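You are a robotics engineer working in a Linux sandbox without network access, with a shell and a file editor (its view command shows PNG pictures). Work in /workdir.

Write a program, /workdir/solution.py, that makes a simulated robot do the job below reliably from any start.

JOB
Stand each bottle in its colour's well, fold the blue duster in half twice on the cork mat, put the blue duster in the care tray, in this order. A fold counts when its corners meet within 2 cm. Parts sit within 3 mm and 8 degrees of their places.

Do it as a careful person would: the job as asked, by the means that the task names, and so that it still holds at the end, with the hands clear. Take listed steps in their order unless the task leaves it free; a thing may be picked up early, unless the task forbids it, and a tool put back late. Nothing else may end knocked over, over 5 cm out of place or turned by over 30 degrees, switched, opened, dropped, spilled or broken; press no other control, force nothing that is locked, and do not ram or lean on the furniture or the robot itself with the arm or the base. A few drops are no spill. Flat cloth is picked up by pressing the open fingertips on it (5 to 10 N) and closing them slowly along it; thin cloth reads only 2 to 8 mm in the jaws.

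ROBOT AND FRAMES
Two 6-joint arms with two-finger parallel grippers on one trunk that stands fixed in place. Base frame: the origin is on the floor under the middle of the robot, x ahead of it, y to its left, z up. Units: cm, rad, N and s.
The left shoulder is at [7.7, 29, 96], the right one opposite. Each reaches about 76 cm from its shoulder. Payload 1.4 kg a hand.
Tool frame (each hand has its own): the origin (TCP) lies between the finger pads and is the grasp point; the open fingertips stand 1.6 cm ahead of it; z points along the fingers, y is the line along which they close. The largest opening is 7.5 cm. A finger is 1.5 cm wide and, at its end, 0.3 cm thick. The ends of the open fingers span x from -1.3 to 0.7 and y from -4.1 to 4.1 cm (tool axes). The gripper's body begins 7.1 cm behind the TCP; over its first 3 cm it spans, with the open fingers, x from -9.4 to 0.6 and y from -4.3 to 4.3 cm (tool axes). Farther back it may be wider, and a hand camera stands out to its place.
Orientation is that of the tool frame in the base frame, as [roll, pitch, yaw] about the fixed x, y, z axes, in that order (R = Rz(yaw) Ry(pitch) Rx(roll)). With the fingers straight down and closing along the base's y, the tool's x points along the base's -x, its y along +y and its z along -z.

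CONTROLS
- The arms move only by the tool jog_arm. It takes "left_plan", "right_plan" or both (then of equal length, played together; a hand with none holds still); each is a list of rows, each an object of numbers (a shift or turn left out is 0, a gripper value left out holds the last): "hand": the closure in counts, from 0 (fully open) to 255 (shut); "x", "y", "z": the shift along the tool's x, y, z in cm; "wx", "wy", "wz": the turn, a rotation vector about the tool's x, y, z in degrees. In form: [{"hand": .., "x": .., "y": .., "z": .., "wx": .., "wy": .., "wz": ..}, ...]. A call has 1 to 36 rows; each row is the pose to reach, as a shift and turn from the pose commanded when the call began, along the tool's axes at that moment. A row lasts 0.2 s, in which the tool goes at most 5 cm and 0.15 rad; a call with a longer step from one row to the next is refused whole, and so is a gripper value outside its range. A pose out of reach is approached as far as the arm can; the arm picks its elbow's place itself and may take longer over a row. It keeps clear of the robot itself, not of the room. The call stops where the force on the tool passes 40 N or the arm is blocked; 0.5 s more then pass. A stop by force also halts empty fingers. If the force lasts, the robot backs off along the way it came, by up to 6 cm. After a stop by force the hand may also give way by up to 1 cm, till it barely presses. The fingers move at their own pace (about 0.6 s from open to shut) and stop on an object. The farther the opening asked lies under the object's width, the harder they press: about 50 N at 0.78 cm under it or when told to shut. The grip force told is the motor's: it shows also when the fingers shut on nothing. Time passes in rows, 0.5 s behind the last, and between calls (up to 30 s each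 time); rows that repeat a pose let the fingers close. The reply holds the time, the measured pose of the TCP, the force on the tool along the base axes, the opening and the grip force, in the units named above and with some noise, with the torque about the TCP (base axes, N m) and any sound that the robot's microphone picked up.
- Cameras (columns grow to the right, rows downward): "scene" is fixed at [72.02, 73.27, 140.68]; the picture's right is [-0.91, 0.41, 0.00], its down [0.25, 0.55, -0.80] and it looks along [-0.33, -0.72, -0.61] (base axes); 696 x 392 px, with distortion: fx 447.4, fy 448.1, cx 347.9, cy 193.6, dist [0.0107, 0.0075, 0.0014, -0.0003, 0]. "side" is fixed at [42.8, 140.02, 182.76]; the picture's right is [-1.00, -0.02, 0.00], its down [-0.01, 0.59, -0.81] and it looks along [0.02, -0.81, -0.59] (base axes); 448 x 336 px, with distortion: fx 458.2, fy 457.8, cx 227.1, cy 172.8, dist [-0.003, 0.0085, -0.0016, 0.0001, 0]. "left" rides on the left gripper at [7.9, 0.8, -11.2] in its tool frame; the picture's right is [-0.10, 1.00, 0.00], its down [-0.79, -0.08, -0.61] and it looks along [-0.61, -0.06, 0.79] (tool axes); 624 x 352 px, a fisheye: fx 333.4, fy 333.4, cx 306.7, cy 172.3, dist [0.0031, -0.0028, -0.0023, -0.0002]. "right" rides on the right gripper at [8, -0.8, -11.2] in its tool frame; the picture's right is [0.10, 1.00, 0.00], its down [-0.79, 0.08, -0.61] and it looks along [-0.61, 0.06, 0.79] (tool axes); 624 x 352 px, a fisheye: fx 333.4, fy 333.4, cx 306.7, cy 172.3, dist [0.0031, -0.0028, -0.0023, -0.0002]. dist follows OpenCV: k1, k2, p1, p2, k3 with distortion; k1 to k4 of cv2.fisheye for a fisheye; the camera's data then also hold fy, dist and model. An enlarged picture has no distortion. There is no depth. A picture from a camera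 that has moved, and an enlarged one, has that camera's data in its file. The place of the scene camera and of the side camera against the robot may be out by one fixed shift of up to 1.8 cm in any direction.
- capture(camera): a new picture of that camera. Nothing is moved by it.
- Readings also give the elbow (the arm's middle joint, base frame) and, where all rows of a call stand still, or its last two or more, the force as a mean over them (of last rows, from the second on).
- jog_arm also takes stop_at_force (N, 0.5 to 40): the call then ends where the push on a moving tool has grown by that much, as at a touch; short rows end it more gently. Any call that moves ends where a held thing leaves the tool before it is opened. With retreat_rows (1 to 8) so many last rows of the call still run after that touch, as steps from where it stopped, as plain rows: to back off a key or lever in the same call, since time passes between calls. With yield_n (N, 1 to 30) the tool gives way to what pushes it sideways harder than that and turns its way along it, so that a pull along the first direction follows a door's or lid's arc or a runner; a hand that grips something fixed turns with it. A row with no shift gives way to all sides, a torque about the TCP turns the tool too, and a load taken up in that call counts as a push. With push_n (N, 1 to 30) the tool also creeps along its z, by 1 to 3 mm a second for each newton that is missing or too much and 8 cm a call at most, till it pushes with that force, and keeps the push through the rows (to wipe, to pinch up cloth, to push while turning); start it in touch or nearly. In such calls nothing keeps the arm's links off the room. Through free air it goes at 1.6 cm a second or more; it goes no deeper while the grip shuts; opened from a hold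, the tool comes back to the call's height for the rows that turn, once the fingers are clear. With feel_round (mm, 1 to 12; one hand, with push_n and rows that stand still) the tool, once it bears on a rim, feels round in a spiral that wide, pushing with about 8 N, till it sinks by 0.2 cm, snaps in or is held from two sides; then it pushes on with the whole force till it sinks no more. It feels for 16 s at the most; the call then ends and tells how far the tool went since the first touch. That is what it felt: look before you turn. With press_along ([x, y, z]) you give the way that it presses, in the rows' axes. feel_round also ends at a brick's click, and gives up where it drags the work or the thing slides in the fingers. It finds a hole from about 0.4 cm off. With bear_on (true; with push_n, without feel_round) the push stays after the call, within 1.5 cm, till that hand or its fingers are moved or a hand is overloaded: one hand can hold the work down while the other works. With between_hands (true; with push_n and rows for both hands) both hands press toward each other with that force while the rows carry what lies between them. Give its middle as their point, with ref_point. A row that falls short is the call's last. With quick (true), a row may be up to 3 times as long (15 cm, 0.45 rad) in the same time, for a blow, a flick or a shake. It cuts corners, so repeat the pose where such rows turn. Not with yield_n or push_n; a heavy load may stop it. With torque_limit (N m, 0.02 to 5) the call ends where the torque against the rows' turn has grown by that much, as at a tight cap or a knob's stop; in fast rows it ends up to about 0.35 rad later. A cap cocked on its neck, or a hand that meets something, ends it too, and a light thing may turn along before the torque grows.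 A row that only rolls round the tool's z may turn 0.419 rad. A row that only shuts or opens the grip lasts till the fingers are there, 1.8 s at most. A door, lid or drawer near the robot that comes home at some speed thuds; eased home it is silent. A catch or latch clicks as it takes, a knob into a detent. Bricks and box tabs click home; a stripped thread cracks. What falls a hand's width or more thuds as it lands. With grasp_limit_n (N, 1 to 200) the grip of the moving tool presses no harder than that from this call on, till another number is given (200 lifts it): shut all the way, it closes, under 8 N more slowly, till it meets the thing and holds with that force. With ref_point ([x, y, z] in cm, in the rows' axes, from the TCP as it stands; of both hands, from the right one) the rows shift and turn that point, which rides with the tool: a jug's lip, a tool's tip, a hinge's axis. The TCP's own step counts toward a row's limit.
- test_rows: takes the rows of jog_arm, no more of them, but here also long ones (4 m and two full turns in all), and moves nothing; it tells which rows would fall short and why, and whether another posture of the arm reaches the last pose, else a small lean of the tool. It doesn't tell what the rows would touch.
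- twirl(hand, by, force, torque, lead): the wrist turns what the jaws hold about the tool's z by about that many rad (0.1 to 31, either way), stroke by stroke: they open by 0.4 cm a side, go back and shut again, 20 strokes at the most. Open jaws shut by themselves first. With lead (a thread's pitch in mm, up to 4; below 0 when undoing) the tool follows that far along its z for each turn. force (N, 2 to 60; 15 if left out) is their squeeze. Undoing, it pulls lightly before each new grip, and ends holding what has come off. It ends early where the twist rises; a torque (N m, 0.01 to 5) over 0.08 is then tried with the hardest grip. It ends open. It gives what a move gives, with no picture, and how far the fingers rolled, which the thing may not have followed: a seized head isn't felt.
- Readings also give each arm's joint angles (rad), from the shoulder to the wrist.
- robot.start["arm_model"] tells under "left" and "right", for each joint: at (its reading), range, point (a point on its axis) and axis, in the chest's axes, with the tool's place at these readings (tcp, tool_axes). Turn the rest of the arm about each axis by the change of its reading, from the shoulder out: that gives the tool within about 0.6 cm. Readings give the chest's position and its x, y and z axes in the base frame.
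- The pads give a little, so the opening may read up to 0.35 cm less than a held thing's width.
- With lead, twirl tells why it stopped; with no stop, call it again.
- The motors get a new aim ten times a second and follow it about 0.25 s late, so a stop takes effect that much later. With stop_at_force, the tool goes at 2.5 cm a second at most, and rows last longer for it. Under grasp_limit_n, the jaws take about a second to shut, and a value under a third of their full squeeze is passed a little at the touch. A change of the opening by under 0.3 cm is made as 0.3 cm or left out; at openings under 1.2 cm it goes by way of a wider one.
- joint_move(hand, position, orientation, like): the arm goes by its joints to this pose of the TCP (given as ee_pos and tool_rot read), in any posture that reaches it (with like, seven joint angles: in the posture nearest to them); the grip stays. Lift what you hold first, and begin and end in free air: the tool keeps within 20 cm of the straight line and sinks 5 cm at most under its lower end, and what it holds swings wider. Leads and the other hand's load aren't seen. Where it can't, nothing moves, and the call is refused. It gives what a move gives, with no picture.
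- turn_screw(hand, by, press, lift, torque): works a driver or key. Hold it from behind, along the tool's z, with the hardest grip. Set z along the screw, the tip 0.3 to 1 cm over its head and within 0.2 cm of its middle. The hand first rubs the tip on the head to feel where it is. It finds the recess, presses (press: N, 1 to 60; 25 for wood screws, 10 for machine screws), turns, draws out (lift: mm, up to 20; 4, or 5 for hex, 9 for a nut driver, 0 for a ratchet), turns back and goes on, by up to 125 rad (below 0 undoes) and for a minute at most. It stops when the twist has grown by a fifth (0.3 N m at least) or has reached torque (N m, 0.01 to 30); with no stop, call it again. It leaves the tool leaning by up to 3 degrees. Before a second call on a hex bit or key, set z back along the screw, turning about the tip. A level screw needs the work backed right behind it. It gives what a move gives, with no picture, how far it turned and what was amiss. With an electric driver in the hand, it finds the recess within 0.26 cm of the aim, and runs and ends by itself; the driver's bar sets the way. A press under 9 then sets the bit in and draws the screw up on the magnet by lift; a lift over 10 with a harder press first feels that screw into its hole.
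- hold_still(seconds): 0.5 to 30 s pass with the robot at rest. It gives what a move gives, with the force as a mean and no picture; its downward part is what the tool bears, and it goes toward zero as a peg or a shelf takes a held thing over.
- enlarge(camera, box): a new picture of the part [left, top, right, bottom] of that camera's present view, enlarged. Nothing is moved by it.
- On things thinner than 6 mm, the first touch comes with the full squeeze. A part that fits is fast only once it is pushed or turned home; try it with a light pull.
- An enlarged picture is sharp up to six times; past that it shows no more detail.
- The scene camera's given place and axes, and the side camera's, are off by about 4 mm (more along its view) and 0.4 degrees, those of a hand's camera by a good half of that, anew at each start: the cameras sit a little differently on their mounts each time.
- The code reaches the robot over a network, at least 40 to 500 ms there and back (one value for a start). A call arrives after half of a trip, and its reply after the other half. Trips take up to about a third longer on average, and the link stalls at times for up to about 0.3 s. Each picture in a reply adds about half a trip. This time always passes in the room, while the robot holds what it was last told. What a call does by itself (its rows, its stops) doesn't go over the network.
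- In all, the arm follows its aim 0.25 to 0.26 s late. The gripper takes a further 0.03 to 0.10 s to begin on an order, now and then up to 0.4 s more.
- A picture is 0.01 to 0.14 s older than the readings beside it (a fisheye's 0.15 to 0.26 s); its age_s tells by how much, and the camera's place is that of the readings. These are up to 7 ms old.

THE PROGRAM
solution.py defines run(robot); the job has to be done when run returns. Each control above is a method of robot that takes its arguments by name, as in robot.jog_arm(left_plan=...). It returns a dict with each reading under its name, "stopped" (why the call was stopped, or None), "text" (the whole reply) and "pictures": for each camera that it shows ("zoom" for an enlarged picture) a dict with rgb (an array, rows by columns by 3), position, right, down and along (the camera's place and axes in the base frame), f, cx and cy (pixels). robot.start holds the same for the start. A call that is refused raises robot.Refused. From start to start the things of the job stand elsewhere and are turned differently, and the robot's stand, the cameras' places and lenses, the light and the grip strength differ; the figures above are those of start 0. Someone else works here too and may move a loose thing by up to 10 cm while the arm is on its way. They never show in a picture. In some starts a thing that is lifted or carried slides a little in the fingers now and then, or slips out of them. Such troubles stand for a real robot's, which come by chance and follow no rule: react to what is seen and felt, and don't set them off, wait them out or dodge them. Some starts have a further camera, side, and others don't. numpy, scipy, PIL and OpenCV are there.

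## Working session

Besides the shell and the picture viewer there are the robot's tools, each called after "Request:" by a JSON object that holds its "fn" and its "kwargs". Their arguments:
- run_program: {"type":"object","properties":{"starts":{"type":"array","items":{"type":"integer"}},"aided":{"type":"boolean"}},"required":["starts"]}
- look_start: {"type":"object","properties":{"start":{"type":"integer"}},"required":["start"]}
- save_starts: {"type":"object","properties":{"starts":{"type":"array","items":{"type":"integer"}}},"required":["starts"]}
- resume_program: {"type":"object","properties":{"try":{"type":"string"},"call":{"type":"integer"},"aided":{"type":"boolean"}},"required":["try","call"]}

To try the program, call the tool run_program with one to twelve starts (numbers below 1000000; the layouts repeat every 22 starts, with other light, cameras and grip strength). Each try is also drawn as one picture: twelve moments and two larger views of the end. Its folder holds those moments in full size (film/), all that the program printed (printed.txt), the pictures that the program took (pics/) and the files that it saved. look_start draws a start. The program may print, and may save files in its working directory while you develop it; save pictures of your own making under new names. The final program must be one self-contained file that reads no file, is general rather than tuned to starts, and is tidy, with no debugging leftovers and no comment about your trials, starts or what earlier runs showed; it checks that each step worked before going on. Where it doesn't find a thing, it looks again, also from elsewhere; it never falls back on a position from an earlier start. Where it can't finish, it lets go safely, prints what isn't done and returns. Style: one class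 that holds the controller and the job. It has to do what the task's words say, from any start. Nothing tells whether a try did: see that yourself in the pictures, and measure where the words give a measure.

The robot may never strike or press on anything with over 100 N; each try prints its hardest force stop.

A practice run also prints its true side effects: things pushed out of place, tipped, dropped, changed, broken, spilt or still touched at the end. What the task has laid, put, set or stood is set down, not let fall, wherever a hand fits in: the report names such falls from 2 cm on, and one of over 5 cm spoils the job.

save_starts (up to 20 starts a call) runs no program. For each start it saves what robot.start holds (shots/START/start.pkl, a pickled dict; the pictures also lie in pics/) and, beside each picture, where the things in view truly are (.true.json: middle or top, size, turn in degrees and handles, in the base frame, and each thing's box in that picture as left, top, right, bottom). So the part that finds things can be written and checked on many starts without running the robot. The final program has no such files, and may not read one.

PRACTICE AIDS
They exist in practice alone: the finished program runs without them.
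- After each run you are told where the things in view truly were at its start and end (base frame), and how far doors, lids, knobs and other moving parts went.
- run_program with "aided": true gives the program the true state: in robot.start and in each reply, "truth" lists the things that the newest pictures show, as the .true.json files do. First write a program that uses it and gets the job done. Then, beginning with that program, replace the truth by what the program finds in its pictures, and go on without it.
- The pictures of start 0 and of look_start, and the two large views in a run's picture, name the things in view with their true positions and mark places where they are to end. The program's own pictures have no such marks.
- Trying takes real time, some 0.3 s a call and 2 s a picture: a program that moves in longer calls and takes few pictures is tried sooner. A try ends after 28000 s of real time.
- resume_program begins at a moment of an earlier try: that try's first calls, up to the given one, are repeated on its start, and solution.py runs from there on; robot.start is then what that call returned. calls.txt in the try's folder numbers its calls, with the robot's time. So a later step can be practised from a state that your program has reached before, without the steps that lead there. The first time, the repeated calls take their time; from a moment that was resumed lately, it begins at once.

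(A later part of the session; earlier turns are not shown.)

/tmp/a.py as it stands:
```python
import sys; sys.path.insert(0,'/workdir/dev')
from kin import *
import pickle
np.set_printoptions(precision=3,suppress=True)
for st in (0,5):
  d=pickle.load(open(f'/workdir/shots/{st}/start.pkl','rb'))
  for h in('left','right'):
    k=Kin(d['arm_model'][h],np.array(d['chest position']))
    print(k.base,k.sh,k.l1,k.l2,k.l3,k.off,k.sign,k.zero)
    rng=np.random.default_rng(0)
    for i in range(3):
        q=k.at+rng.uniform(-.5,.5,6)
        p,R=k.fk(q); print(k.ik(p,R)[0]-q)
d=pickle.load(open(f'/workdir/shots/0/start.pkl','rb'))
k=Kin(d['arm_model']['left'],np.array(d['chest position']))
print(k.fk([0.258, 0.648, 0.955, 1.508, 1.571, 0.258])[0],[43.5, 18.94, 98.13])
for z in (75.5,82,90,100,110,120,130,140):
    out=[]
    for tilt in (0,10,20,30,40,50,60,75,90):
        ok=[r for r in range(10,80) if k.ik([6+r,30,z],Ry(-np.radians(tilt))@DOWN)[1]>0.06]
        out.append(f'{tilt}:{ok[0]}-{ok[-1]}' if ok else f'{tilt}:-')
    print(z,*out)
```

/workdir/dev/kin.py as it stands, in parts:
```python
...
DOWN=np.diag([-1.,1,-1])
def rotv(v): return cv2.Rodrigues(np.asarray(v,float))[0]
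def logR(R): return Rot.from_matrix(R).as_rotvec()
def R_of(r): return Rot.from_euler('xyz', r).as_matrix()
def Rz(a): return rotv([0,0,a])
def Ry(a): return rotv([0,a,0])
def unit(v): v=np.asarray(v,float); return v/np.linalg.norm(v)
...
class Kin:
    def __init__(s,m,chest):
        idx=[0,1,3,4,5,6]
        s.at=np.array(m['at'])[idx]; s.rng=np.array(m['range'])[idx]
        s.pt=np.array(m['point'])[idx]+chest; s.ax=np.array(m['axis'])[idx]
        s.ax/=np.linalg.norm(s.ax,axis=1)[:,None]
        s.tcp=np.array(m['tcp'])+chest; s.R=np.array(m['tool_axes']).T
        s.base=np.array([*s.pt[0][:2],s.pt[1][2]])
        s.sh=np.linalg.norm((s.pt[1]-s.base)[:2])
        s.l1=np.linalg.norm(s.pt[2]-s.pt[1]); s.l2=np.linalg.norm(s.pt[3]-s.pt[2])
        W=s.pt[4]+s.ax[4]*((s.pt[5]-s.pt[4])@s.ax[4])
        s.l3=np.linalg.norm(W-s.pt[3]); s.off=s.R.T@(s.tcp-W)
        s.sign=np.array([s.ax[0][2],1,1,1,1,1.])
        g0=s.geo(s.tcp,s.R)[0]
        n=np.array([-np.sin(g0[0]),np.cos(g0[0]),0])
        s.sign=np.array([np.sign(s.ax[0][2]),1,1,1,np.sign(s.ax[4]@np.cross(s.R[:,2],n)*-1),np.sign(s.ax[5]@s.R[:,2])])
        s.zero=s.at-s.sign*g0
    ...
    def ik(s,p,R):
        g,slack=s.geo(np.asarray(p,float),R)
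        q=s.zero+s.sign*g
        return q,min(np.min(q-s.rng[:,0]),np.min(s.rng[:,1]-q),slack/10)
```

```bash
cd /workdir; sed -i 's/np.sign(s.ax\[4\]@np.cross(s.R\[:,2\],n)\*-1)/np.sign(s.ax[4]@np.cross(s.R[:,2],n))/' dev/kin.py; python3 /tmp/a.py | head -8
cat > dev/ctl.py <<'E'
import numpy as np, cv2, pickle, time
from kin import *
np.set_printoptions(precision=2,suppress=True,linewidth=200)
H=('left','right')
class Cam:
    def __init__(s,d):
        s.rgb=d.get('rgb'); s.p=np.array(d['position'],float)
        s.R=Rot.from_matrix(np.array([d['right'],d['down'],d['along']],float).T).as_matrix()
        s.f=np.array([d['f'],d.get('fy',d['f'])]); s.c=np.array([d['cx'],d['cy']])
        s.fish=d.get('model')=='fisheye'; s.k=np.array(d.get('dist',np.zeros(5)),float)
    def project(s,P):
        X=(np.asarray(P,float)-s.p)@s.R
        k=s.k
        if s.fish:
            r=np.hypot(X[...,0],X[...,1])+1e-9; t=np.arctan2(r,X[...,2]); t2=t*t
            xy=X[...,:2]*(t*(1+t2*(k[0]+t2*(k[1]+t2*(k[2]+t2*k[3]))))/r)[...,None]
        else:
            x,y=X[...,0]/X[...,2],X[...,1]/X[...,2]; r2=x*x+y*y; g=1+r2*(k[0]+r2*(k[1]+r2*k[4]))
            xy=np.stack([x*g+2*k[2]*x*y+k[3]*(r2+2*x*x),y*g+k[2]*(r2+2*y*y)+2*k[3]*x*y],-1)
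        return xy*s.f+s.c
    def rays(s,uv):
        uv=np.asarray(uv,float); xy=((uv-s.c)/s.f).reshape(-1,2); k=s.k
        if s.fish:
            d=np.hypot(*xy.T)+1e-9; t=d.copy()
            for _ in range(5): t2=t*t; t=d/(1+t2*(k[0]+t2*(k[1]+t2*(k[2]+t2*k[3]))))
            v=np.c_[xy*(np.sin(t)/d)[:,None],np.cos(t)]
        else:
            v=np.c_[cv2.undistortPoints(xy[:,None],np.eye(3),k)[:,0],np.ones(len(xy))]
            v/=np.linalg.norm(v,axis=1)[:,None]
        return (v@s.R.T).reshape(uv.shape[:-1]+(3,))
    def hit(s,uv,z):
        v=s.rays(uv); return s.p+v*((z-s.p[2])/v[...,2])[...,None]
class Ctl:
    def __init__(s,robot):
        s.robot=robot; s.r=robot.start; s.log=[]; s.n=0
        m=robot.start.get('arm_model') or pickle.load(open('/workdir/shots/0/start.pkl','rb'))['arm_model']
        s.kin={h:Kin(m[h],np.array([0,0,96.])) for h in H}
        s.truth=robot.start.get('truth'); 
        if 'left_ee_pos' not in s.r: s.call('hold_still',seconds=.5)
    def call(s,name,**kw):
        r=getattr(s.robot,name)(**kw); s.n+=1
        if 'left_ee_pos' in r: s.r=r
        if r.get('truth'): s.truth=r['truth']
        s.log.append((s.n,name,kw,{k:v for k,v in s.r.items() if k!='pictures'},s.truth,{c:{k:v for k,v in p.items() if k!='rgb'} for c,p in r['pictures'].items()}))
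        pickle.dump(s.log,open('log.pkl','wb'))
        return r
    def T(s,name,key='centre'):
        return np.array([t for t in s.truth if t['name']==name and key in t][0][key])
    def pose(s,h): return np.array(s.r[h+'_ee_pos']),R_of(s.r[h+'_tool_rot'])
    def aim(s,h,p,tilt,roll=0,head=None):
        b=s.kin[h].base
        if head is None: head=np.degrees(np.arctan2(p[1]-b[1],p[0]-b[0]))
        return np.array(p,float),Rz(np.radians(head))@Ry(-np.radians(tilt))@DOWN@Rz(np.radians(roll))
    def best(s,h,p,tilt0=0,roll=0,head=None,m=.12):
        for t in sorted(range(0,100,3),key=lambda t:abs(t-tilt0)):
            P=s.aim(h,p,t,roll,head)
            if s.kin[h].ik(*P)[1]>m: return P
        print('UNREACH',h,p); return s.aim(h,p,45,roll,head)
    def go(s,left=None,right=None,speed=3.,hand=None,quiet=False,**kw):
        paths={h:(w if isinstance(w,list) else [w]) for h,w in zip(H,(left,right)) if w is not None}
        cur={h:s.pose(h) for h in paths}; seq={h:[] for h in paths}; start=dict(cur)
        for i in range(max(map(len,paths.values()))):
            nx={h:paths[h][min(i,len(paths[h])-1)] for h in paths}
            n=int(np.ceil(max(1,*(max(np.linalg.norm(nx[h][0]-cur[h][0])/speed,np.linalg.norm(logR(cur[h][1].T@nx[h][1]))/(.42 if kw.get('quick') else .13)) for h in paths))))
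            for h in paths:
                w=logR(cur[h][1].T@nx[h][1])
                seq[h]+=[(cur[h][0]+(nx[h][0]-cur[h][0])*j/n,cur[h][1]@rotv(w*j/n)) for j in range(1,n+1)]
            cur=nx
        N=len(next(iter(seq.values())))
        for a in range(0,N,36):
            plan={}
            for h in paths:
                p0,R0=start[h] if a==0 else seq[h][a-1]; rows=[]
                for p,R in seq[h][a:a+36]:
                    row=dict(zip(('x','y','z','wx','wy','wz'),np.r_[R0.T@(p-p0),np.degrees(logR(R0.T@R))].round(3).tolist()))
                    if hand is not None: row['hand']=hand[h] if isinstance(hand,dict) else hand
                    rows.append(row)
                plan[h+'_plan']=rows
            r=s.call('jog_arm',**plan,**kw)
            if r['stopped']: break
        if not quiet:
            for h in paths:
                p,R=s.pose(h); print(s.n,'go',h,cur[h][0],'err',p-cur[h][0],np.degrees(logR(cur[h][1].T@R)),'F',r[h+'_contact_force'],'w',r[h+'_gripper_width'],r['stopped'],[l for l in r['text'].split('\n') if 'reach' in l or 'sound' in l])
        return r
    def by(s,h,d,**kw):
        p,R=s.pose(h); return s.go(**{h:(p+np.array(d,float),R)},**kw)
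    def grip(s,h,v,**kw):
        hs=[h] if isinstance(h,str) else h
        r=s.call('jog_arm',**{a+'_plan':[dict(hand=x) for x in np.atleast_1d(v).tolist()] for a in hs},**kw)
        for a in hs: print(s.n,'grip',a,r[a+'_ee_pos'],'w',r[a+'_gripper_width'],r[a+'_grasp_force'],'F',r[a+'_contact_force'],r['stopped'])
        return r
    def cap(s,c):
        d=s.call('capture',camera=c)['pictures'][c]; print(s.n,'cap',c); return Cam(d)
    def zoom(s,c,P,rad):
        cam=Cam(s.cams[c]); u=cam.project(P); k=rad*cam.f[0]/np.linalg.norm(cam.p-P)
        d=s.call('enlarge',camera=c,box=[int(v) for v in (u[0]-k,u[1]-k,u[0]+k,u[1]+k)])['pictures']['zoom']; print(s.n,'zoom',c); return Cam(d)
    def corners(s):
        t=[t for t in s.truth if t['name']=='blue duster']
        if t: print('   corners',t[0]['own_corners'],t[0]['lies_open']); return np.array(t[0]['own_corners'])
E
cat > solution.py <<'E'
import sys; sys.path.insert(0,'/workdir/dev')
from ctl import *
def run(robot):
    c=Ctl(robot)
    m=c.T('cork mat','top')
    c.cap('left');c.cap('right')
    for p,t,roll in [((35,25,95),10,0),((45,20,95),20,0),((55,20,92),30,0),((60,10,90),45,0),((45,30,85),10,0),((42,10,90),10,60),((42,10,90),10,-60),((42,30,90),10,100),((42,20,105),30,0),((35,25,95),10,0),((35,40,95),10,0)]:
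        c.go(left=c.best('left',p,t,roll)); c.cap('left')
    for p,t,roll in [((35,-5,95),10,0),((42,5,95),30,0),((50,8,92),45,0),((38,10,85),35,0),((35,-5,95),20,60),((35,-5,95),20,-60),((45,-20,92),15,0),((55,-20,90),30,0),((30,-20,100),15,0)]:
        c.go(right=c.best('right',p,t,roll)); c.cap('right')
E
```

```text
[ 6.01 30.   96.01] 1.999699977496624 26.39861738803758 25.222113313519145 7.403874297624504 [ 4.403  0.005 16.632] [-1.  1.  1.  1.  1. -1.] [ 0.    -0.     0.24  -0.24   1.571 -0.   ]
[-0.  0. -0.  0.  0. -0.]
[-0. -0.  0. -0. -0. -0.]
[ 0. -0. -0.  0.  0.  0.]
[  6.01 -30.    96.01] 2.005617112013158 26.398549202560357 25.220584846509805 7.407229871667341 [ 4.393  0.003 16.621] [ 1.  1.  1.  1. -1.  1.] [-0.     0.     0.24  -0.24   1.571  0.   ]
[ 0.  0. -0.  0.  0. -0.]
[-0. -0.  0.  0. -0. -0.]
[ 0.  0. -0.  0.  0. -0.]
```

Request:
{"fn": "run_program", "kwargs": {"starts": [0,22], "aided": true}}

```text
start 0: the program ran to its end; ended at 65 s after 42 calls; force stops 0; side effects: none; picture: runs/004_start0/film.png
truly, at the start (base frame, cm): polish bottle middle [60.3, -3.1, 79.4], turned 21.0 degrees; fret oil bottle middle [45.8, -1.0, 79.4], turned -101.0 degrees; cleaner bottle middle [34.6, -4.4, 79.4], turned -170.0 degrees; blue duster middle [57.3, 24.2, 76.6], its own corners [[60.4, 27.3, 74.4], [51.8, 30.9, 74.4], [59.2, 29.1, 75.8], [55.2, 12.4, 74.4]], 18% lying open; cork mat top [53.0, 22.5, 74.3], turned -90.0 degrees; care tray top [44.0, -20.0, 74.6], turned -90.0 degrees; care tray middle [47.0, -20.0, 75.5], turned -90.0 degrees
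truly, at the end (base frame, cm): polish bottle middle [60.3, -3.1, 79.4], turned 21.0 degrees; fret oil bottle middle [45.8, -1.0, 79.4], turned -101.0 degrees; cleaner bottle middle [34.6, -4.4, 79.4], turned -170.0 degrees; blue duster middle [57.3, 24.2, 76.6], its own corners [[60.4, 27.3, 74.4], [51.8, 30.9, 74.4], [59.2, 29.1, 75.8], [55.2, 12.4, 74.4]], 18% lying open; cork mat top [53.0, 22.5, 74.3], turned -90.0 degrees; care tray top [44.0, -20.0, 74.6], turned -90.0 degrees; red plug middle [42.0, 54.2, 74.6], turned 90.0 degrees; yellow plug middle [37.2, 55.2, 74.6], turned 90.0 degrees; green plug middle [46.8, 57.6, 74.6], turned 90.0 degrees; white plug middle [51.6, 55.0, 74.6], turned 90.0 degrees; care tray middle [47.0, -20.0, 75.5], turned -90.0 degrees
1 cap left
2 cap right
3 go left [35. 25. 95.] err [ 0.04 -0.14 -0.14] [-0.14  0.52  0.45] F [0.7, -0.4, 0.4] w 7.5 None []
4 cap left
5 go left [45. 20. 95.] err [-0.42  0.22  0.23] [ 0.01 -0.54 -0.5 ] F [1.2, 0.4, -0.6] w 7.5 None []
6 cap left
7 go left [55. 20. 92.] err [ 0.37 -0.17  0.11] [ 0.15 -0.02  0.41] F [2.4, -0.7, 0.1] w 7.5 None []
8 cap left
9 go left [60. 10. 90.] err [0.01 0.51 0.11] [-0.17 -0.21 -0.49] F [1.1, -0.2, -0.2] w 7.5 None []
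10 cap left
11 go left [45. 30. 85.] err [ 0.4  -0.63  0.18] [-0.16 -0.23  0.32] F [0.5, 0.0, 1.2] w 7.5 None []
12 cap left
13 go left [42. 10. 90.] err [-0.26  0.35 -0.3 ] [ 0.58  0.08 -0.45] F [-2.3, 0.7, -0.4] w 7.5 None []
14 cap left
15 go left [42. 10. 90.] err [ 0.04 -0.11 -0.06] [-0.06 -0.15  0.47] F [2.1, -1.0, 0.1] w 7.5 None []
16 cap left
17 go left [42. 30. 90.] err [-0.02  0.11 -0.07] [ 0.35 -0.06 -0.05] F [0.2, 0.5, -0.1] w 7.5 None []
18 cap left
19 go left [ 42.  20. 105.] err [-0.14  0.2  -0.04] [ 0.31 -0.08 -0.02] F [-0.3, -0.7, 0.2] w 7.5 None []
20 cap left
21 go left [35. 25. 95.] err [-0.07 -0.22  0.3 ] [-0.07 -0.63  0.1 ] F [-0.9, -0.1, -1.0] w 7.5 None []
22 cap left
23 go left [35. 40. 95.] err [-0.24 -0.31 -0.15] [-0.29  0.01 -0.2 ] F [0.1, -0.3, 0.4] w 7.5 None []
24 cap left
25 go right [35. -5. 95.] err [-0.08  0.05 -0.03] [ 0.08 -0.11 -0.06] F [-1.4, -1.3, -0.8] w 7.5 None []
26 cap right
27 go right [42.  5. 95.] err [ 0.11 -0.23  0.21] [0.04 0.38 0.24] F [-0.9, -0.9, 0.1] w 7.5 None []
28 cap right
29 go right [50.  8. 92.] err [-0.13  0.31  0.05] [-0.12 -0.32 -0.21] F [-1.8, -1.0, -0.5] w 7.5 None []
30 cap right
31 go right [38. 10. 85.] err [ 0.09 -0.44 -0.52] [0.06 0.42 0.21] F [1.7, 0.7, 0.2] w 7.5 None []
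32 cap right
33 go right [35. -5. 95.] err [0.12 0.42 0.22] [-0.44 -0.28 -0.41] F [1.2, 0.3, -0.2] w 7.5 None []
34 cap right
35 go right [35. -5. 95.] err [ 0.01 -0.11  0.02] [-0.46  0.13  0.75] F [0.3, -0.2, 0.7] w 7.5 None []
36 cap right
37 go right [ 45. -20.  92.] err [-0.02  0.2   0.03] [-0.25 -0.53 -0.81] F [-1.2, -0.9, -0.5] w 7.5 None []
38 cap right
39 go right [ 55. -20.  90.] err [-0.02 -0.17  0.06] [0.07 0.21 0.19] F [-1.2, -0.2, -0.3] w 7.5 None []
40 cap right
41 go right [ 30. -20. 100.] err [ 0.37  0.03 -0.31] [ 0.09 -0.3   0.23] F [-0.1, 0.0, 1.6] w 7.5 None []
42 cap right

start 22: the program ran to its end; ended at 68 s after 42 calls; force stops 0; side effects: none; picture: runs/004_start22/film.png
truly, at the start (base frame, cm): polish bottle middle [60.3, -3.1, 79.4], turned 21.0 degrees; fret oil bottle middle [45.8, -1.0, 79.4], turned -101.0 degrees; cleaner bottle middle [34.6, -4.4, 79.4], turned -170.0 degrees; blue duster middle [57.3, 24.2, 76.6], its own corners [[60.4, 27.3, 74.4], [51.8, 30.9, 74.4], [59.2, 29.2, 75.8], [55.2, 12.4, 74.4]], 18% lying open; cork mat top [53.0, 22.5, 74.3], turned -90.0 degrees; care tray top [44.0, -20.0, 74.6], turned -90.0 degrees; care tray middle [47.0, -20.0, 75.5], turned -90.0 degrees
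truly, at the end (base frame, cm): polish bottle middle [60.3, -3.1, 79.4], turned 21.0 degrees; fret oil bottle middle [45.8, -1.0, 79.4], turned -101.0 degrees; cleaner bottle middle [34.6, -4.4, 79.4], turned -170.0 degrees; blue duster middle [57.3, 24.2, 76.6], its own corners [[60.4, 27.3, 74.4], [51.8, 30.9, 74.4], [59.2, 29.2, 75.8], [55.2, 12.4, 74.4]], 18% lying open; cork mat top [53.0, 22.5, 74.3], turned -90.0 degrees; care tray top [44.0, -20.0, 74.6], turned -90.0 degrees; red plug middle [42.0, 54.2, 74.6], turned 90.0 degrees; yellow plug middle [37.2, 55.2, 74.6], turned 90.0 degrees; green plug middle [46.8, 57.6, 74.6], turned 90.0 degrees; white plug middle [51.6, 55.0, 74.6], turned 90.0 degrees; care tray middle [47.0, -20.0, 75.5], turned -90.0 degrees
1 cap left
2 cap right
3 go left [35. 25. 95.] err [ 0.03  0.11 -0.12] [-0.12  0.41 -0.18] F [-0.9, -0.4, -0.6] w 7.5 None []
4 cap left
5 go left [45. 20. 95.] err [-0.02 -0.03  0.19] [ 0.14 -0.37 -0.18] F [-0.7, 0.8, -0.8] w 7.5 None []
6 cap left
7 go left [55. 20. 92.] err [-0.1  -0.21  0.17] [0.   0.03 0.56] F [-2.1, 1.4, 0.1] w 7.5 None []
8 cap left
9 go left [60. 10. 90.] err [0.02 0.21 0.06] [-0.2   0.08 -0.29] F [0.9, -0.8, 0.3] w 7.5 None []
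10 cap left
11 go left [45. 30. 85.] err [ 0.3  -0.07 -0.28] [ 0.3  -0.51  0.2 ] F [0.3, -0.2, -0.4] w 7.5 None []
12 cap left
13 go left [42. 10. 90.] err [-0.08 -0.02  0.15] [ 0.31  0.04 -0.17] F [-0.9, 0.2, 0.4] w 7.5 None []
14 cap left
15 go left [42. 10. 90.] err [-0.02 -0.14 -0.37] [-0.46  0.13  0.43] F [1.2, -1.6, 0.3] w 7.5 None []
16 cap left
17 go left [42. 30. 90.] err [-0.16  0.01  0.03] [-0.1  -0.4  -0.45] F [1.7, -0.2, 1.2] w 7.5 None []
18 cap left
19 go left [ 42.  20. 105.] err [ 0.01  0.11 -0.02] [-0.02 -0.19  0.13] F [0.9, -0.5, 0.6] w 7.5 None []
20 cap left
21 go left [35. 25. 95.] err [ 0.06 -0.1   0.2 ] [-0.17 -0.4   0.22] F [0.2, 0.6, 0.6] w 7.5 None []
22 cap left
23 go left [35. 40. 95.] err [-0.18 -0.02  0.  ] [-0.36  0.    0.14] F [-1.4, -0.9, 0.1] w 7.5 None []
24 cap left
25 go right [35. -5. 95.] err [ 0.   -0.08  0.08] [0.23 0.12 0.16] F [0.7, 0.6, 0.4] w 7.5 None []
26 cap right
27 go right [42.  5. 95.] err [-0.09 -0.07  0.06] [-0.27  0.09  0.19] F [-2.0, -1.7, -1.1] w 7.5 None []
28 cap right
29 go right [50.  8. 92.] err [0.01 0.18 0.2 ] [-0.16 -0.32 -0.25] F [-1.5, -0.9, -0.1] w 7.5 None []
30 cap right
31 go right [38. 10. 85.] err [-0.01 -0.04 -0.49] [0.29 0.42 0.11] F [0.8, 0.7, -0.6] w 7.5 None []
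32 cap right
33 go right [35. -5. 95.] err [0.11 0.06 0.  ] [-0.26  0.32 -0.21] F [-1.0, -0.8, -0.3] w 7.5 None []
34 cap right
35 go right [35. -5. 95.] err [ 0.07 -0.11  0.  ] [-0.    0.14  0.39] F [1.3, 1.5, 0.1] w 7.5 None []
36 cap right
37 go right [ 45. -20.  92.] err [-0.11  0.13  0.22] [-0.15 -0.3  -0.42] F [-1.3, -0.5, -0.9] w 7.5 None []
38 cap right
39 go right [ 55. -20.  90.] err [-0.06  0.02  0.06] [-0.   -0.08 -0.16] F [-1.4, 0.0, -0.2] w 7.5 None []
40 cap right
41 go right [ 30. -20. 100.] err [ 0.25 -0.03 -0.08] [0.   0.1  0.34] F [-0.4, 0.0, -0.2] w 7.5 None []
42 cap right
```

```bash
cd /workdir; ls runs; cat runs/*start22/printed.txt
```

```text
003_start0
004_start0
004_start22
1 cap left
2 cap right
3 go left [35. 25. 95.] err [ 0.03  0.11 -0.12] [-0.12  0.41 -0.18] F [-0.9, -0.4, -0.6] w 7.5 None []
4 cap left
5 go left [45. 20. 95.] err [-0.02 -0.03  0.19] [ 0.14 -0.37 -0.18] F [-0.7, 0.8, -0.8] w 7.5 None []
6 cap left
7 go left [55. 20. 92.] err [-0.1  -0.21  0.17] [0.   0.03 0.56] F [-2.1, 1.4, 0.1] w 7.5 None []
8 cap left
9 go left [60. 10. 90.] err [0.02 0.21 0.06] [-0.2   0.08 -0.29] F [0.9, -0.8, 0.3] w 7.5 None []
10 cap left
11 go left [45. 30. 85.] err [ 0.3  -0.07 -0.28] [ 0.3  -0.51  0.2 ] F [0.3, -0.2, -0.4] w 7.5 None []
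12 cap left
13 go left [42. 10. 90.] err [-0.08 -0.02  0.15] [ 0.31  0.04 -0.17] F [-0.9, 0.2, 0.4] w 7.5 None []
14 cap left
15 go left [42. 10. 90.] err [-0.02 -0.14 -0.37] [-0.46  0.13  0.43] F [1.2, -1.6, 0.3] w 7.5 None []
16 cap left
17 go left [42. 30. 90.] err [-0.16  0.01  0.03] [-0.1  -0.4  -0.45] F [1.7, -0.2, 1.2] w 7.5 None []
18 cap left
19 go left [ 42.  20. 105.] err [ 0.01  0.11 -0.02] [-0.02 -0.19  0.13] F [0.9, -0.5, 0.6] w 7.5 None []
20 cap left
21 go left [35. 25. 95.] err [ 0.06 -0.1   0.2 ] [-0.17 -0.4   0.22] F [0.2, 0.6, 0.6] w 7.5 None []
22 cap left
23 go left [35. 40. 95.] err [-0.18 -0.02  0.  ] [-0.36  0.    0.14] F [-1.4, -0.9, 0.1] w 7.5 None []
24 cap left
25 go right [35. -5. 95.] err [ 0.   -0.08  0.08] [0.23 0.12 0.16] F [0.7, 0.6, 0.4] w 7.5 None []
26 cap right
27 go right [42.  5. 95.] err [-0.09 -0.07  0.06] [-0.27  0.09  0.19] F [-2.0, -1.7, -1.1] w 7.5 None []
28 cap right
29 go right [50.  8. 92.] err [0.01 0.18 0.2 ] [-0.16 -0.32 -0.25] F [-1.5, -0.9, -0.1] w 7.5 None []
30 cap right
31 go right [38. 10. 85.] err [-0.01 -0.04 -0.49] [0.29 0.42 0.11] F [0.8, 0.7, -0.6] w 7.5 None []
32 cap right
33 go right [35. -5. 95.] err [0.11 0.06 0.  ] [-0.26  0.32 -0.21] F [-1.0, -0.8, -0.3] w 7.5 None []
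34 cap right
35 go right [35. -5. 95.] err [ 0.07 -0.11  0.  ] [-0.    0.14  0.39] F [1.3, 1.5, 0.1] w 7.5 None []
36 cap right
37 go right [ 45. -20.  92.] err [-0.11  0.13  0.22] [-0.15 -0.3  -0.42] F [-1.3, -0.5, -0.9] w 7.5 None []
38 cap right
39 go right [ 55. -20.  90.] err [-0.06  0.02  0.06] [-0.   -0.08 -0.16] F [-1.4, 0.0, -0.2] w 7.5 None []
40 cap right
41 go right [ 30. -20. 100.] err [ 0.25 -0.03 -0.08] [0.   0.1  0.34] F [-0.4, 0.0, -0.2] w 7.5 None []
42 cap right
```

```bash
cd /workdir; cat > dev/tools.py <<'E'
import sys,glob,json,pickle,os
sys.path.insert(0,'/workdir/dev')
from ctl import *
def load(fn):
    d=json.load(open(fn[:-4]+'.json')); d['rgb']=cv2.imread(fn)[:,:,::-1].copy(); return Cam(d)
def sheet(ims,out,cols=3,w=560):
    ims=[cv2.resize(i,(w,int(w*ims[0].shape[0]/ims[0].shape[1])),interpolation=cv2.INTER_AREA) for i in ims]
    while len(ims)%cols: ims.append(ims[0]*0)
    cv2.imwrite(out,np.vstack([np.hstack(ims[i:i+cols]) for i in range(0,len(ims),cols)])[:,:,::-1])
def label(im,t): im=im.copy(); cv2.putText(im,t,(4,18),0,.6,(255,255,0),2); return im
def line(im,cam,P,col=(0,255,0),closed=True):
    P=np.array(P,float); Q=np.r_[P,P[:1]] if closed else P
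    pts=np.concatenate([np.linspace(Q[i],Q[i+1],20) for i in range(len(Q)-1)])
    cv2.polylines(im,[np.clip(cam.project(pts)*16,-1e5,1e5).astype(np.int32)],False,col,1,cv2.LINE_AA,4)
def rect(c,a,b): return np.array(c)+np.array([[-a,-b,0],[a,-b,0],[a,b,0],[-a,b,0]])/2
if __name__=='__main__':
    d=sys.argv[1]; pat=sys.argv[2] if len(sys.argv)>2 else ''; cols=int(sys.argv[3]) if len(sys.argv)>3 else 3
    lo,hi=(int(sys.argv[4]),int(sys.argv[5])) if len(sys.argv)>5 else (1,9999)
    fs=[f for f in sorted(glob.glob(f'/workdir/runs/{d}/pics/*.png')) if any(p in os.path.basename(f) for p in pat.split(',')) and lo<=int(os.path.basename(f).split('_')[0])<=hi]
    sheet([label(cv2.resize(load(f).rgb,(696,392)),os.path.basename(f)) for f in fs],'/tmp/s.png',cols,min(696,1600//cols))
E
cat > /tmp/a.py <<'E'
import sys; sys.path.insert(0,'/workdir/dev')
from tools import *
ims=[]
for f in sorted(glob.glob('/workdir/runs/004_start0/pics/*.png'))[4::2][:12]:
    c=load(f); im=c.rgb.copy()
    line(im,c,rect([53,22.5,74.3],41.6,41.6)); line(im,c,rect([47,-20,77],29.6,23.6))
    ims.append(label(im,os.path.basename(f)))
sheet(ims,'/tmp/s.png',3,520)
E
python3 /tmp/a.py
```

```text
(no output)
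```

View /tmp/s.png

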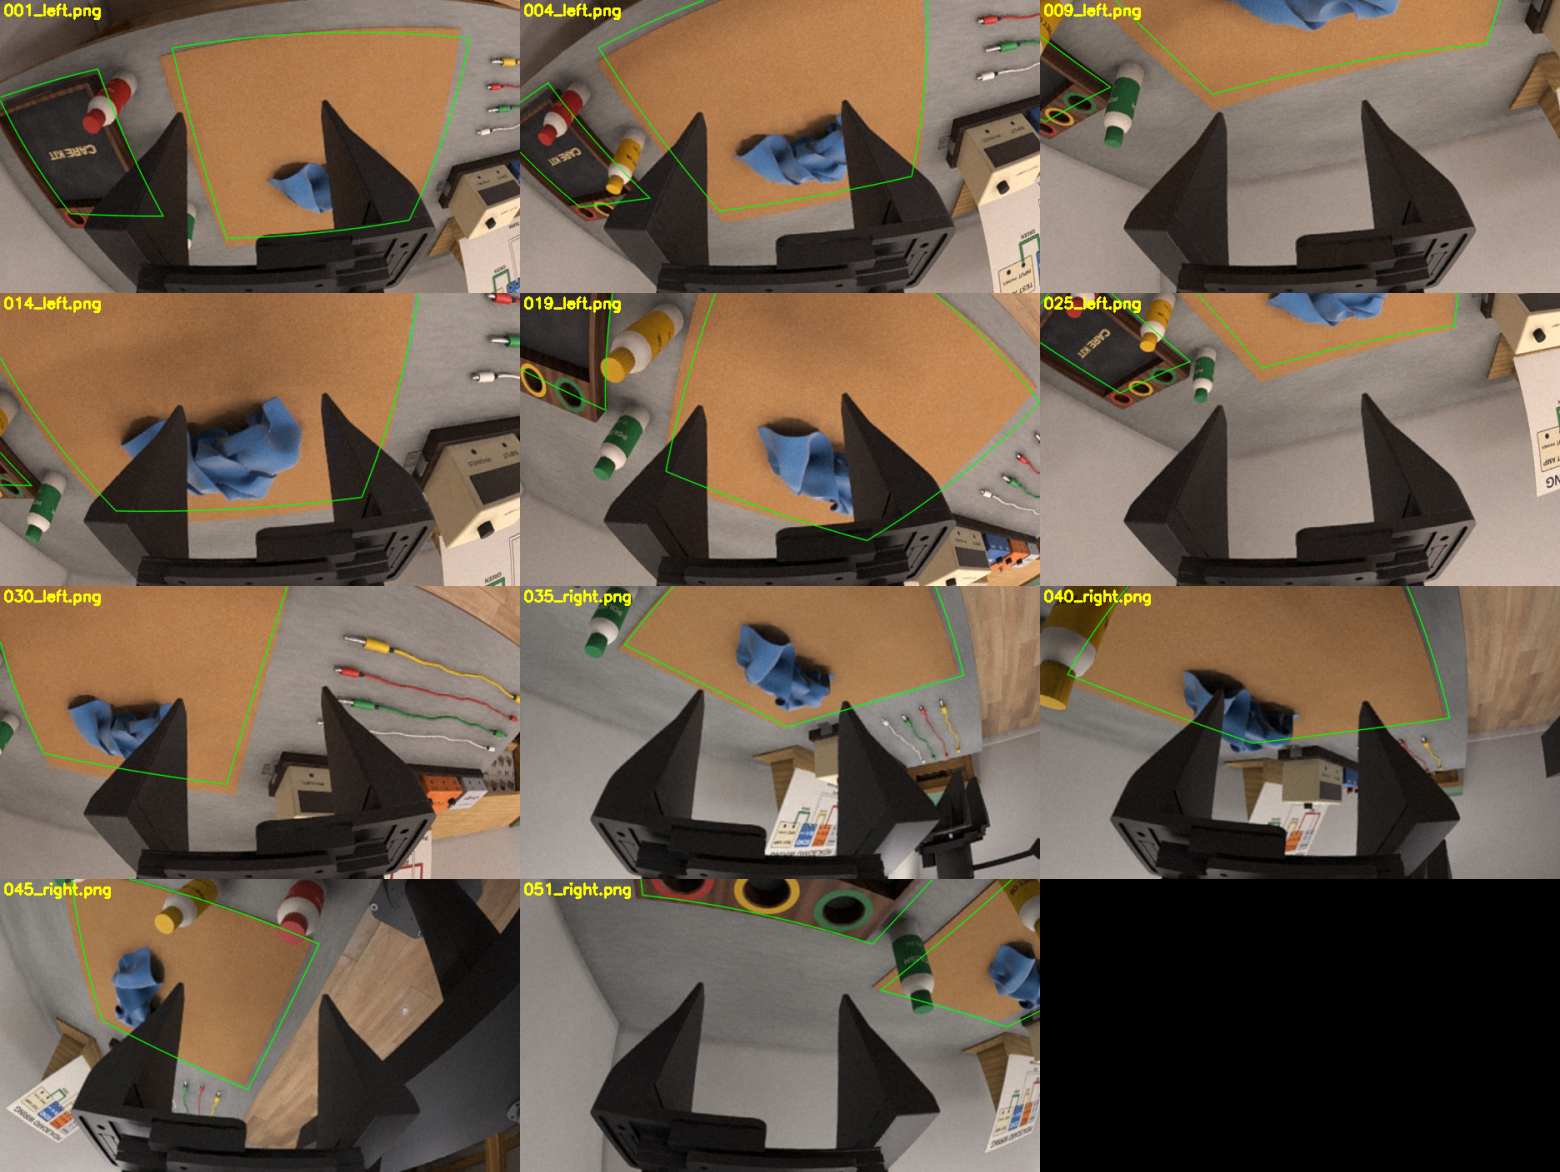

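```bash
cd /workdir; cat > dev/edges.py <<'E'
from tools import *
from scipy.optimize import least_squares
from scipy.ndimage import map_coordinates
def edge_pts(cam,corners,reach=30,n=40):
    im=cv2.GaussianBlur(cam.rgb.astype(np.float32),(0,0),.8)
    s=im.sum(2)+1; warm=(im[...,0]-im[...,2])/s
    out=[]
    for i in range(4):
        a,b=corners[i],corners[(i+1)%4]; t=np.linspace(.03,.97,n)[:,None]; P=a+(b-a)*t
        inw=unit(corners.mean(0)-(a+b)/2)
        u=cam.project(P); tg=cam.project(P+unit(b-a)*.1)-u; nr=np.c_[-tg[:,1],tg[:,0]]; nr/=np.linalg.norm(nr,axis=1)[:,None]
        nr*=np.sign(((cam.project(P+inw*.1)-u)*nr).sum(1))[:,None]
        k=np.arange(-reach,reach+.1,.5)
        for j in range(n):
            if (P[j]-cam.p)@cam.R[:,2]<1: continue
            xy=u[j]+k[:,None]*nr[j]
            w=map_coordinates(warm,xy.T[::-1],order=1,cval=np.nan); v=map_coordinates(s,xy.T[::-1],order=1,cval=np.nan)
            d=w[12:]-w[:-12]; d=np.nan_to_num(d)
            d[(v[12:]<150)|(v[:-12]<150)|(np.abs(w[:-12])>.12)|(w[12:]>.4)]=0
            m=np.argmax(d)
            if d[m]<.13 or m<3 or m>len(d)-4: continue
            g=np.diff(w[m-3:m+16]); 
            if np.isnan(g).any(): continue
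            g=np.maximum(g-g.max()*.2,0); kk=(g*(k[m-3:m+15]+.25)).sum()/g.sum()
            out.append((i,*(u[j]+kk*nr[j])))
    return np.array(out).reshape(-1,3)
def resid(p,R,rays,ids,corners):
    a=corners[ids]-p;b=corners[(ids+1)%4]-p; n=np.cross(a,b); n/=np.linalg.norm(n,axis=1)[:,None]
    return ((rays@R.T)*n).sum(1)*333
def caps(run):
    log=pickle.load(open(f'/workdir/runs/{run}/log.pkl','rb'))
    fs=[f for f in sorted(glob.glob(f'/workdir/runs/{run}/pics/*.png')) if not os.path.basename(f).startswith('000')]
    L=[l for l in log if l[5]]
    assert len(L)==len(fs),(len(L),len(fs))
    return [(f,load(f),l[3],l[4]) for f,l in zip(fs,L)]
E
cat > /tmp/a.py <<'E'
import sys; sys.path.insert(0,'/workdir/dev')
from edges import *
M=rect([53,22.5,74.3],41.6,41.6)
for run in('004_start0','004_start22'):
  C=caps(run); st=pickle.load(open(f'/workdir/shots/{run.split("start")[1]}/start.pkl','rb'))
  for h in H:
    k=Kin(st['arm_model'][h],np.array([0,0,96.])); D=[]
    for f,cam,r,_ in C:
        if h not in f: continue
        e=edge_pts(cam,M)
        if len(e)<10: continue
        ids=e[:,0].astype(int); rays=cam.rays(e[:,1:])@cam.R
        p,R=np.array(r[h+'_ee_pos']),R_of(r[h+'_tool_rot']); q=k.ik(p,R)[0]
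        cp=R.T@(cam.p-p); cR=R.T@cam.R
        D.append((q,cp,cR,rays,ids))
        def f1(x): R2=rotv(x[3:])@R; return np.r_[resid(p+x[:3]+R2@cp,R2@cR,rays,ids,M),x[:3]*.1]
        s=least_squares(f1,np.zeros(6),loss='cauchy',f_scale=.7)
        print(os.path.basename(f),np.bincount(ids,minlength=4),q,'dp',s.x[:3],'rot tool',np.degrees(R.T@s.x[3:]),'res %.2f'%np.median(abs(s.fun)))
    def f2(x,per=False):
        o=[]
        for q,cp,cR,rays,ids in D:
            p,R=k.fk(q+x[:6]); o.append(resid(p+R@(cp+x[6:9]),R@rotv(x[9:12])@cR,rays,ids,M))
        return o if per else np.r_[np.concatenate(o),x[6:9]/.25,x[9:12]/.005]
    s=least_squares(f2,np.zeros(12),loss='soft_l1',f_scale=1)
    print(run,h,'joint',np.degrees(s.x[:6]),s.x[6:9],np.degrees(s.x[9:]),np.array([np.median(abs(o)) for o in f2(s.x,True)]))
E
python3 /tmp/a.py
```

```text
001_left.png [34  6 32 38] [0.54 0.26 1.6  1.27 1.57 0.54] dp [ 0.62  0.97 -0.45] rot tool [-2.09  1.55  2.39] res 0.06
004_left.png [22 28 33 16] [ 0.18  0.12  1.8   1.07  1.57 -0.  ] dp [ 0.39  0.47 -0.42] rot tool [-0.58  2.31  2.53] res 0.06
007_left.png [30 36 18  0] [0.25 0.3  1.58 0.88 1.57 0.01] dp [ 0.37  0.66 -0.6 ] rot tool [-0.68  2.46  2.34] res 0.07
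009_left.png [22 40  7  0] [ 0.2   0.61  1.3   0.71  1.57 -0.01] dp [ 0.15  0.23 -0.79] rot tool [-0.71  2.55  2.54] res 0.07
011_left.png [ 6 15  0  0] [0.35 0.7  1.35 0.3  1.57 0.  ] dp [-0.26  0.74 -1.03] rot tool [-1.26  2.01  2.62] res 0.09
014_left.png [24 23 20  0] [0.02 0.57 1.59 0.82 1.58 0.01] dp [ 0.3   0.23 -0.29] rot tool [-0.41  2.38  2.49] res 0.07
017_left.png [40 12  0 13] [ 0.59  0.51  1.51  0.98  1.58 -0.95] dp [ 0.63  0.55 -0.5 ] rot tool [1.73 2.09 2.38] res 0.07
019_left.png [24 18 21 20] [0.42 0.52 1.48 0.98 1.56 0.95] dp [ 0.13  0.85 -0.73] rot tool [-2.5  0.6  2.6] res 0.06
022_left.png [24 27  0 32] [ 0.13  0.23  1.91  0.85  1.59 -1.62] dp [ 0.42 -0.39 -0.5 ] rot tool [2.48 0.1  2.6 ] res 0.06
025_left.png [25 40  8  0] [ 0.26  0.09  1.49  1.03  1.56 -0.01] dp [ 0.17  0.39 -0.96] rot tool [-0.87  2.28  2.43] res 0.07
028_left.png [24 28 35 15] [0.18 0.1  1.81 1.06 1.57 0.01] dp [ 0.37  0.43 -0.42] rot tool [-0.56  2.23  2.49] res 0.07
030_left.png [25 23 39  0] [-0.32  0.15  1.78  1.06  1.58  0.01] dp [ 0.21 -0.19 -0.33] rot tool [-0.18  2.27  2.42] res 0.07
004_start0 left joint [-0.51  3.25 -5.22  5.2   0.35 -3.02] [-0.06  0.13  0.72] [ 0.07 -0.4  -0.05] [3.   0.82 0.56 0.51 1.66 3.77 3.1  0.9  0.72 1.63 0.95 2.97]
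002_right.png [34  9 19 38] [0.72 0.19 1.53 1.42 1.57 0.72] dp [ 0.01  0.52 -0.5 ] rot tool [-1.57  0.65  0.5 ] res 0.08
033_right.png [19 32 21 38] [0.71 0.45 1.37 1.16 1.57 0.  ] dp [-0.23  0.4  -0.39] rot tool [-1.75 -0.12  0.41] res 0.09
035_right.png [14 40 37 22] [ 0.77  0.6   1.2   0.83  1.57 -0.  ] dp [-0.19  0.1  -0.4 ] rot tool [-1.64  0.07  0.18] res 0.06
037_right.png [ 0 40 39 13] [0.72 0.72 1.25 0.39 1.57 0.  ] dp [-0.25  0.05 -0.49] rot tool [-1.77  0.2  -0.19] res 0.07
040_right.png [12 22 25 29] [ 0.89  0.64  1.61  0.27  1.57 -0.  ] dp [ 0.04 -2.6  -0.39] rot tool [-2.4  -0.39  0.36] res 0.16
043_right.png [30 34 27  0] [0.61 0.2  1.76 0.82 1.53 0.95] dp [ 0.19  0.32 -0.25] rot tool [-1.07  1.14  0.17] res 0.07
045_right.png [20 38 26 40] [ 0.82  0.2   1.76  0.83  1.61 -0.94] dp [-0.28  0.15 -0.44] rot tool [-1.38 -1.2   0.34] res 0.09
048_right.png [28 21 19  9] [ 0.26  0.44  1.52  0.92  1.57 -0.01] dp [-0.19  0.68 -0.11] rot tool [-1.92 -0.41  0.47] res 0.07
051_right.png [19 34  5  0] [0.2  0.61 1.39 0.63 1.57 0.  ] dp [-0.49  0.76 -0.18] rot tool [-1.78 -0.51  0.4 ] res 0.08
053_right.png [35 16 31 35] [ 0.39 -0.11  1.85  1.13  1.57  0.  ] dp [-0.08  0.82 -0.42] rot tool [-1.95 -0.52  0.55] res 0.07
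004_start0 right joint [-0.84  1.66 -2.02  1.33 -2.01 -0.13] [ 0.16  0.22 -0.37] [-0.22 -0.39 -0.04] [0.44 0.3  0.45 0.57 0.69 0.61 0.26 0.9  1.45 0.67]
001_left.png [30  8 29 39] [0.5  0.21 1.67 1.26 1.57 0.51] dp [ 0.42  0.82 -0.15] rot tool [-2.03  1.69  2.98] res 0.06
004_left.png [22 28 32 16] [0.17 0.12 1.81 1.06 1.57 0.  ] dp [ 0.18  0.39 -0.14] rot tool [-0.56  2.36  3.08] res 0.07
007_left.png [33 37 18  0] [0.25 0.33 1.56 0.88 1.57 0.  ] dp [ 0.13  0.57 -0.39] rot tool [-0.64  2.62  2.97] res 0.05
009_left.png [23 40  7  0] [ 0.21  0.59  1.33  0.7   1.57 -0.  ] dp [-0.09  0.18 -0.59] rot tool [-0.57  2.67  3.18] res 0.05
011_left.png [ 7 15  0  0] [0.35 0.71 1.34 0.31 1.57 0.  ] dp [-0.24  0.67 -0.91] rot tool [-0.91  2.58  3.18] res 0.07
014_left.png [24 23 19  0] [ 0.    0.57  1.62  0.79  1.57 -0.  ] dp [ 0.06  0.06 -0.09] rot tool [-0.41  2.51  3.05] res 0.06
017_left.png [40 12  0 13] [ 0.6   0.52  1.48  0.99  1.58 -0.95] dp [ 0.48  0.47 -0.28] rot tool [1.7  2.29 3.  ] res 0.07
020_left.png [23 14 21 19] [0.42 0.53 1.48 0.98 1.56 0.95] dp [-0.12  0.79 -0.39] rot tool [-2.74  0.86  3.18] res 0.06
023_left.png [25 27  0 32] [ 0.13  0.22  1.92  0.85  1.58 -1.61] dp [ 0.29 -0.47 -0.22] rot tool [2.45 0.29 3.22] res 0.06
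025_left.png [24 40  8  0] [ 0.27  0.09  1.49  1.03  1.57 -0.  ] dp [-0.11  0.36 -0.75] rot tool [-0.76  2.37  3.02] res 0.07
028_left.png [24 28 34 15] [0.18 0.11 1.81 1.06 1.57 0.  ] dp [ 0.19  0.38 -0.16] rot tool [-0.5   2.37  3.16] res 0.08
030_left.png [25 24 39  0] [-0.33  0.15  1.76  1.07  1.58 -0.  ] dp [-0.02 -0.35 -0.07] rot tool [-0.15  2.31  2.98] res 0.05
004_start22 left joint [-0.34  3.07 -4.78  4.97  0.33 -3.41] [0.03 0.1  0.37] [ 0.04 -0.38 -0.06] [2.67 0.9  0.52 0.64 0.95 4.02 2.81 1.4  0.58 1.42 1.13 2.9 ]
002_right.png [33 12 36 35] [0.57 0.32 1.53 1.29 1.57 0.57] dp [ 0.18  0.32 -0.33] rot tool [-1.53  0.59  0.53] res 0.06
033_right.png [19 31 20 39] [0.71 0.46 1.36 1.17 1.57 0.  ] dp [ 0.17  0.08 -0.4 ] rot tool [-1.55 -0.02  0.56] res 0.05
035_right.png [15 39 38 22] [0.77 0.59 1.21 0.81 1.57 0.  ] dp [ 0.24 -0.19 -0.5 ] rot tool [-1.32  0.19  0.18] res 0.06
038_right.png [ 0 40 40 13] [ 0.71  0.72  1.24  0.39  1.57 -0.  ] dp [ 0.07 -0.1  -0.48] rot tool [-1.4   0.27 -0.23] res 0.05
040_right.png [12 23 23 29] [0.9  0.64 1.6  0.28 1.58 0.  ] dp [ 0.35 -2.32 -0.4 ] rot tool [-2.   -0.22  0.16] res 0.15
043_right.png [31 33 28  0] [0.6  0.2  1.76 0.82 1.52 0.94] dp [ 0.29  0.1  -0.31] rot tool [-0.91  1.15  0.08] res 0.05
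045_right.png [20 38 26 40] [ 0.82  0.19  1.77  0.82  1.61 -0.94] dp [ 0.09  0.08 -0.46] rot tool [-1.13 -1.08  0.23] res 0.07
048_right.png [31 21 18 10] [ 0.25  0.43  1.51  0.93  1.57 -0.  ] dp [-0.05  0.51 -0.31] rot tool [-1.74 -0.46  0.52] res 0.07
051_right.png [18 34  6  0] [ 0.2   0.6   1.4   0.62  1.57 -0.  ] dp [-0.58  0.39 -0.05] rot tool [-1.26 -0.57  0.44] res 0.04
053_right.png [36 17 29 36] [ 0.39 -0.11  1.84  1.15  1.57  0.  ] dp [ 0.15  0.54 -0.4 ] rot tool [-1.71 -0.42  0.51] res 0.05
004_start22 right joint [-1.09  1.58 -1.42  0.61 -1.99 -0.38] [ 0.05  0.02 -0.51] [-0.12 -0.18 -0.01] [0.61 0.38 0.58 0.59 0.76 0.96 0.4  1.03 1.34 0.51]
```

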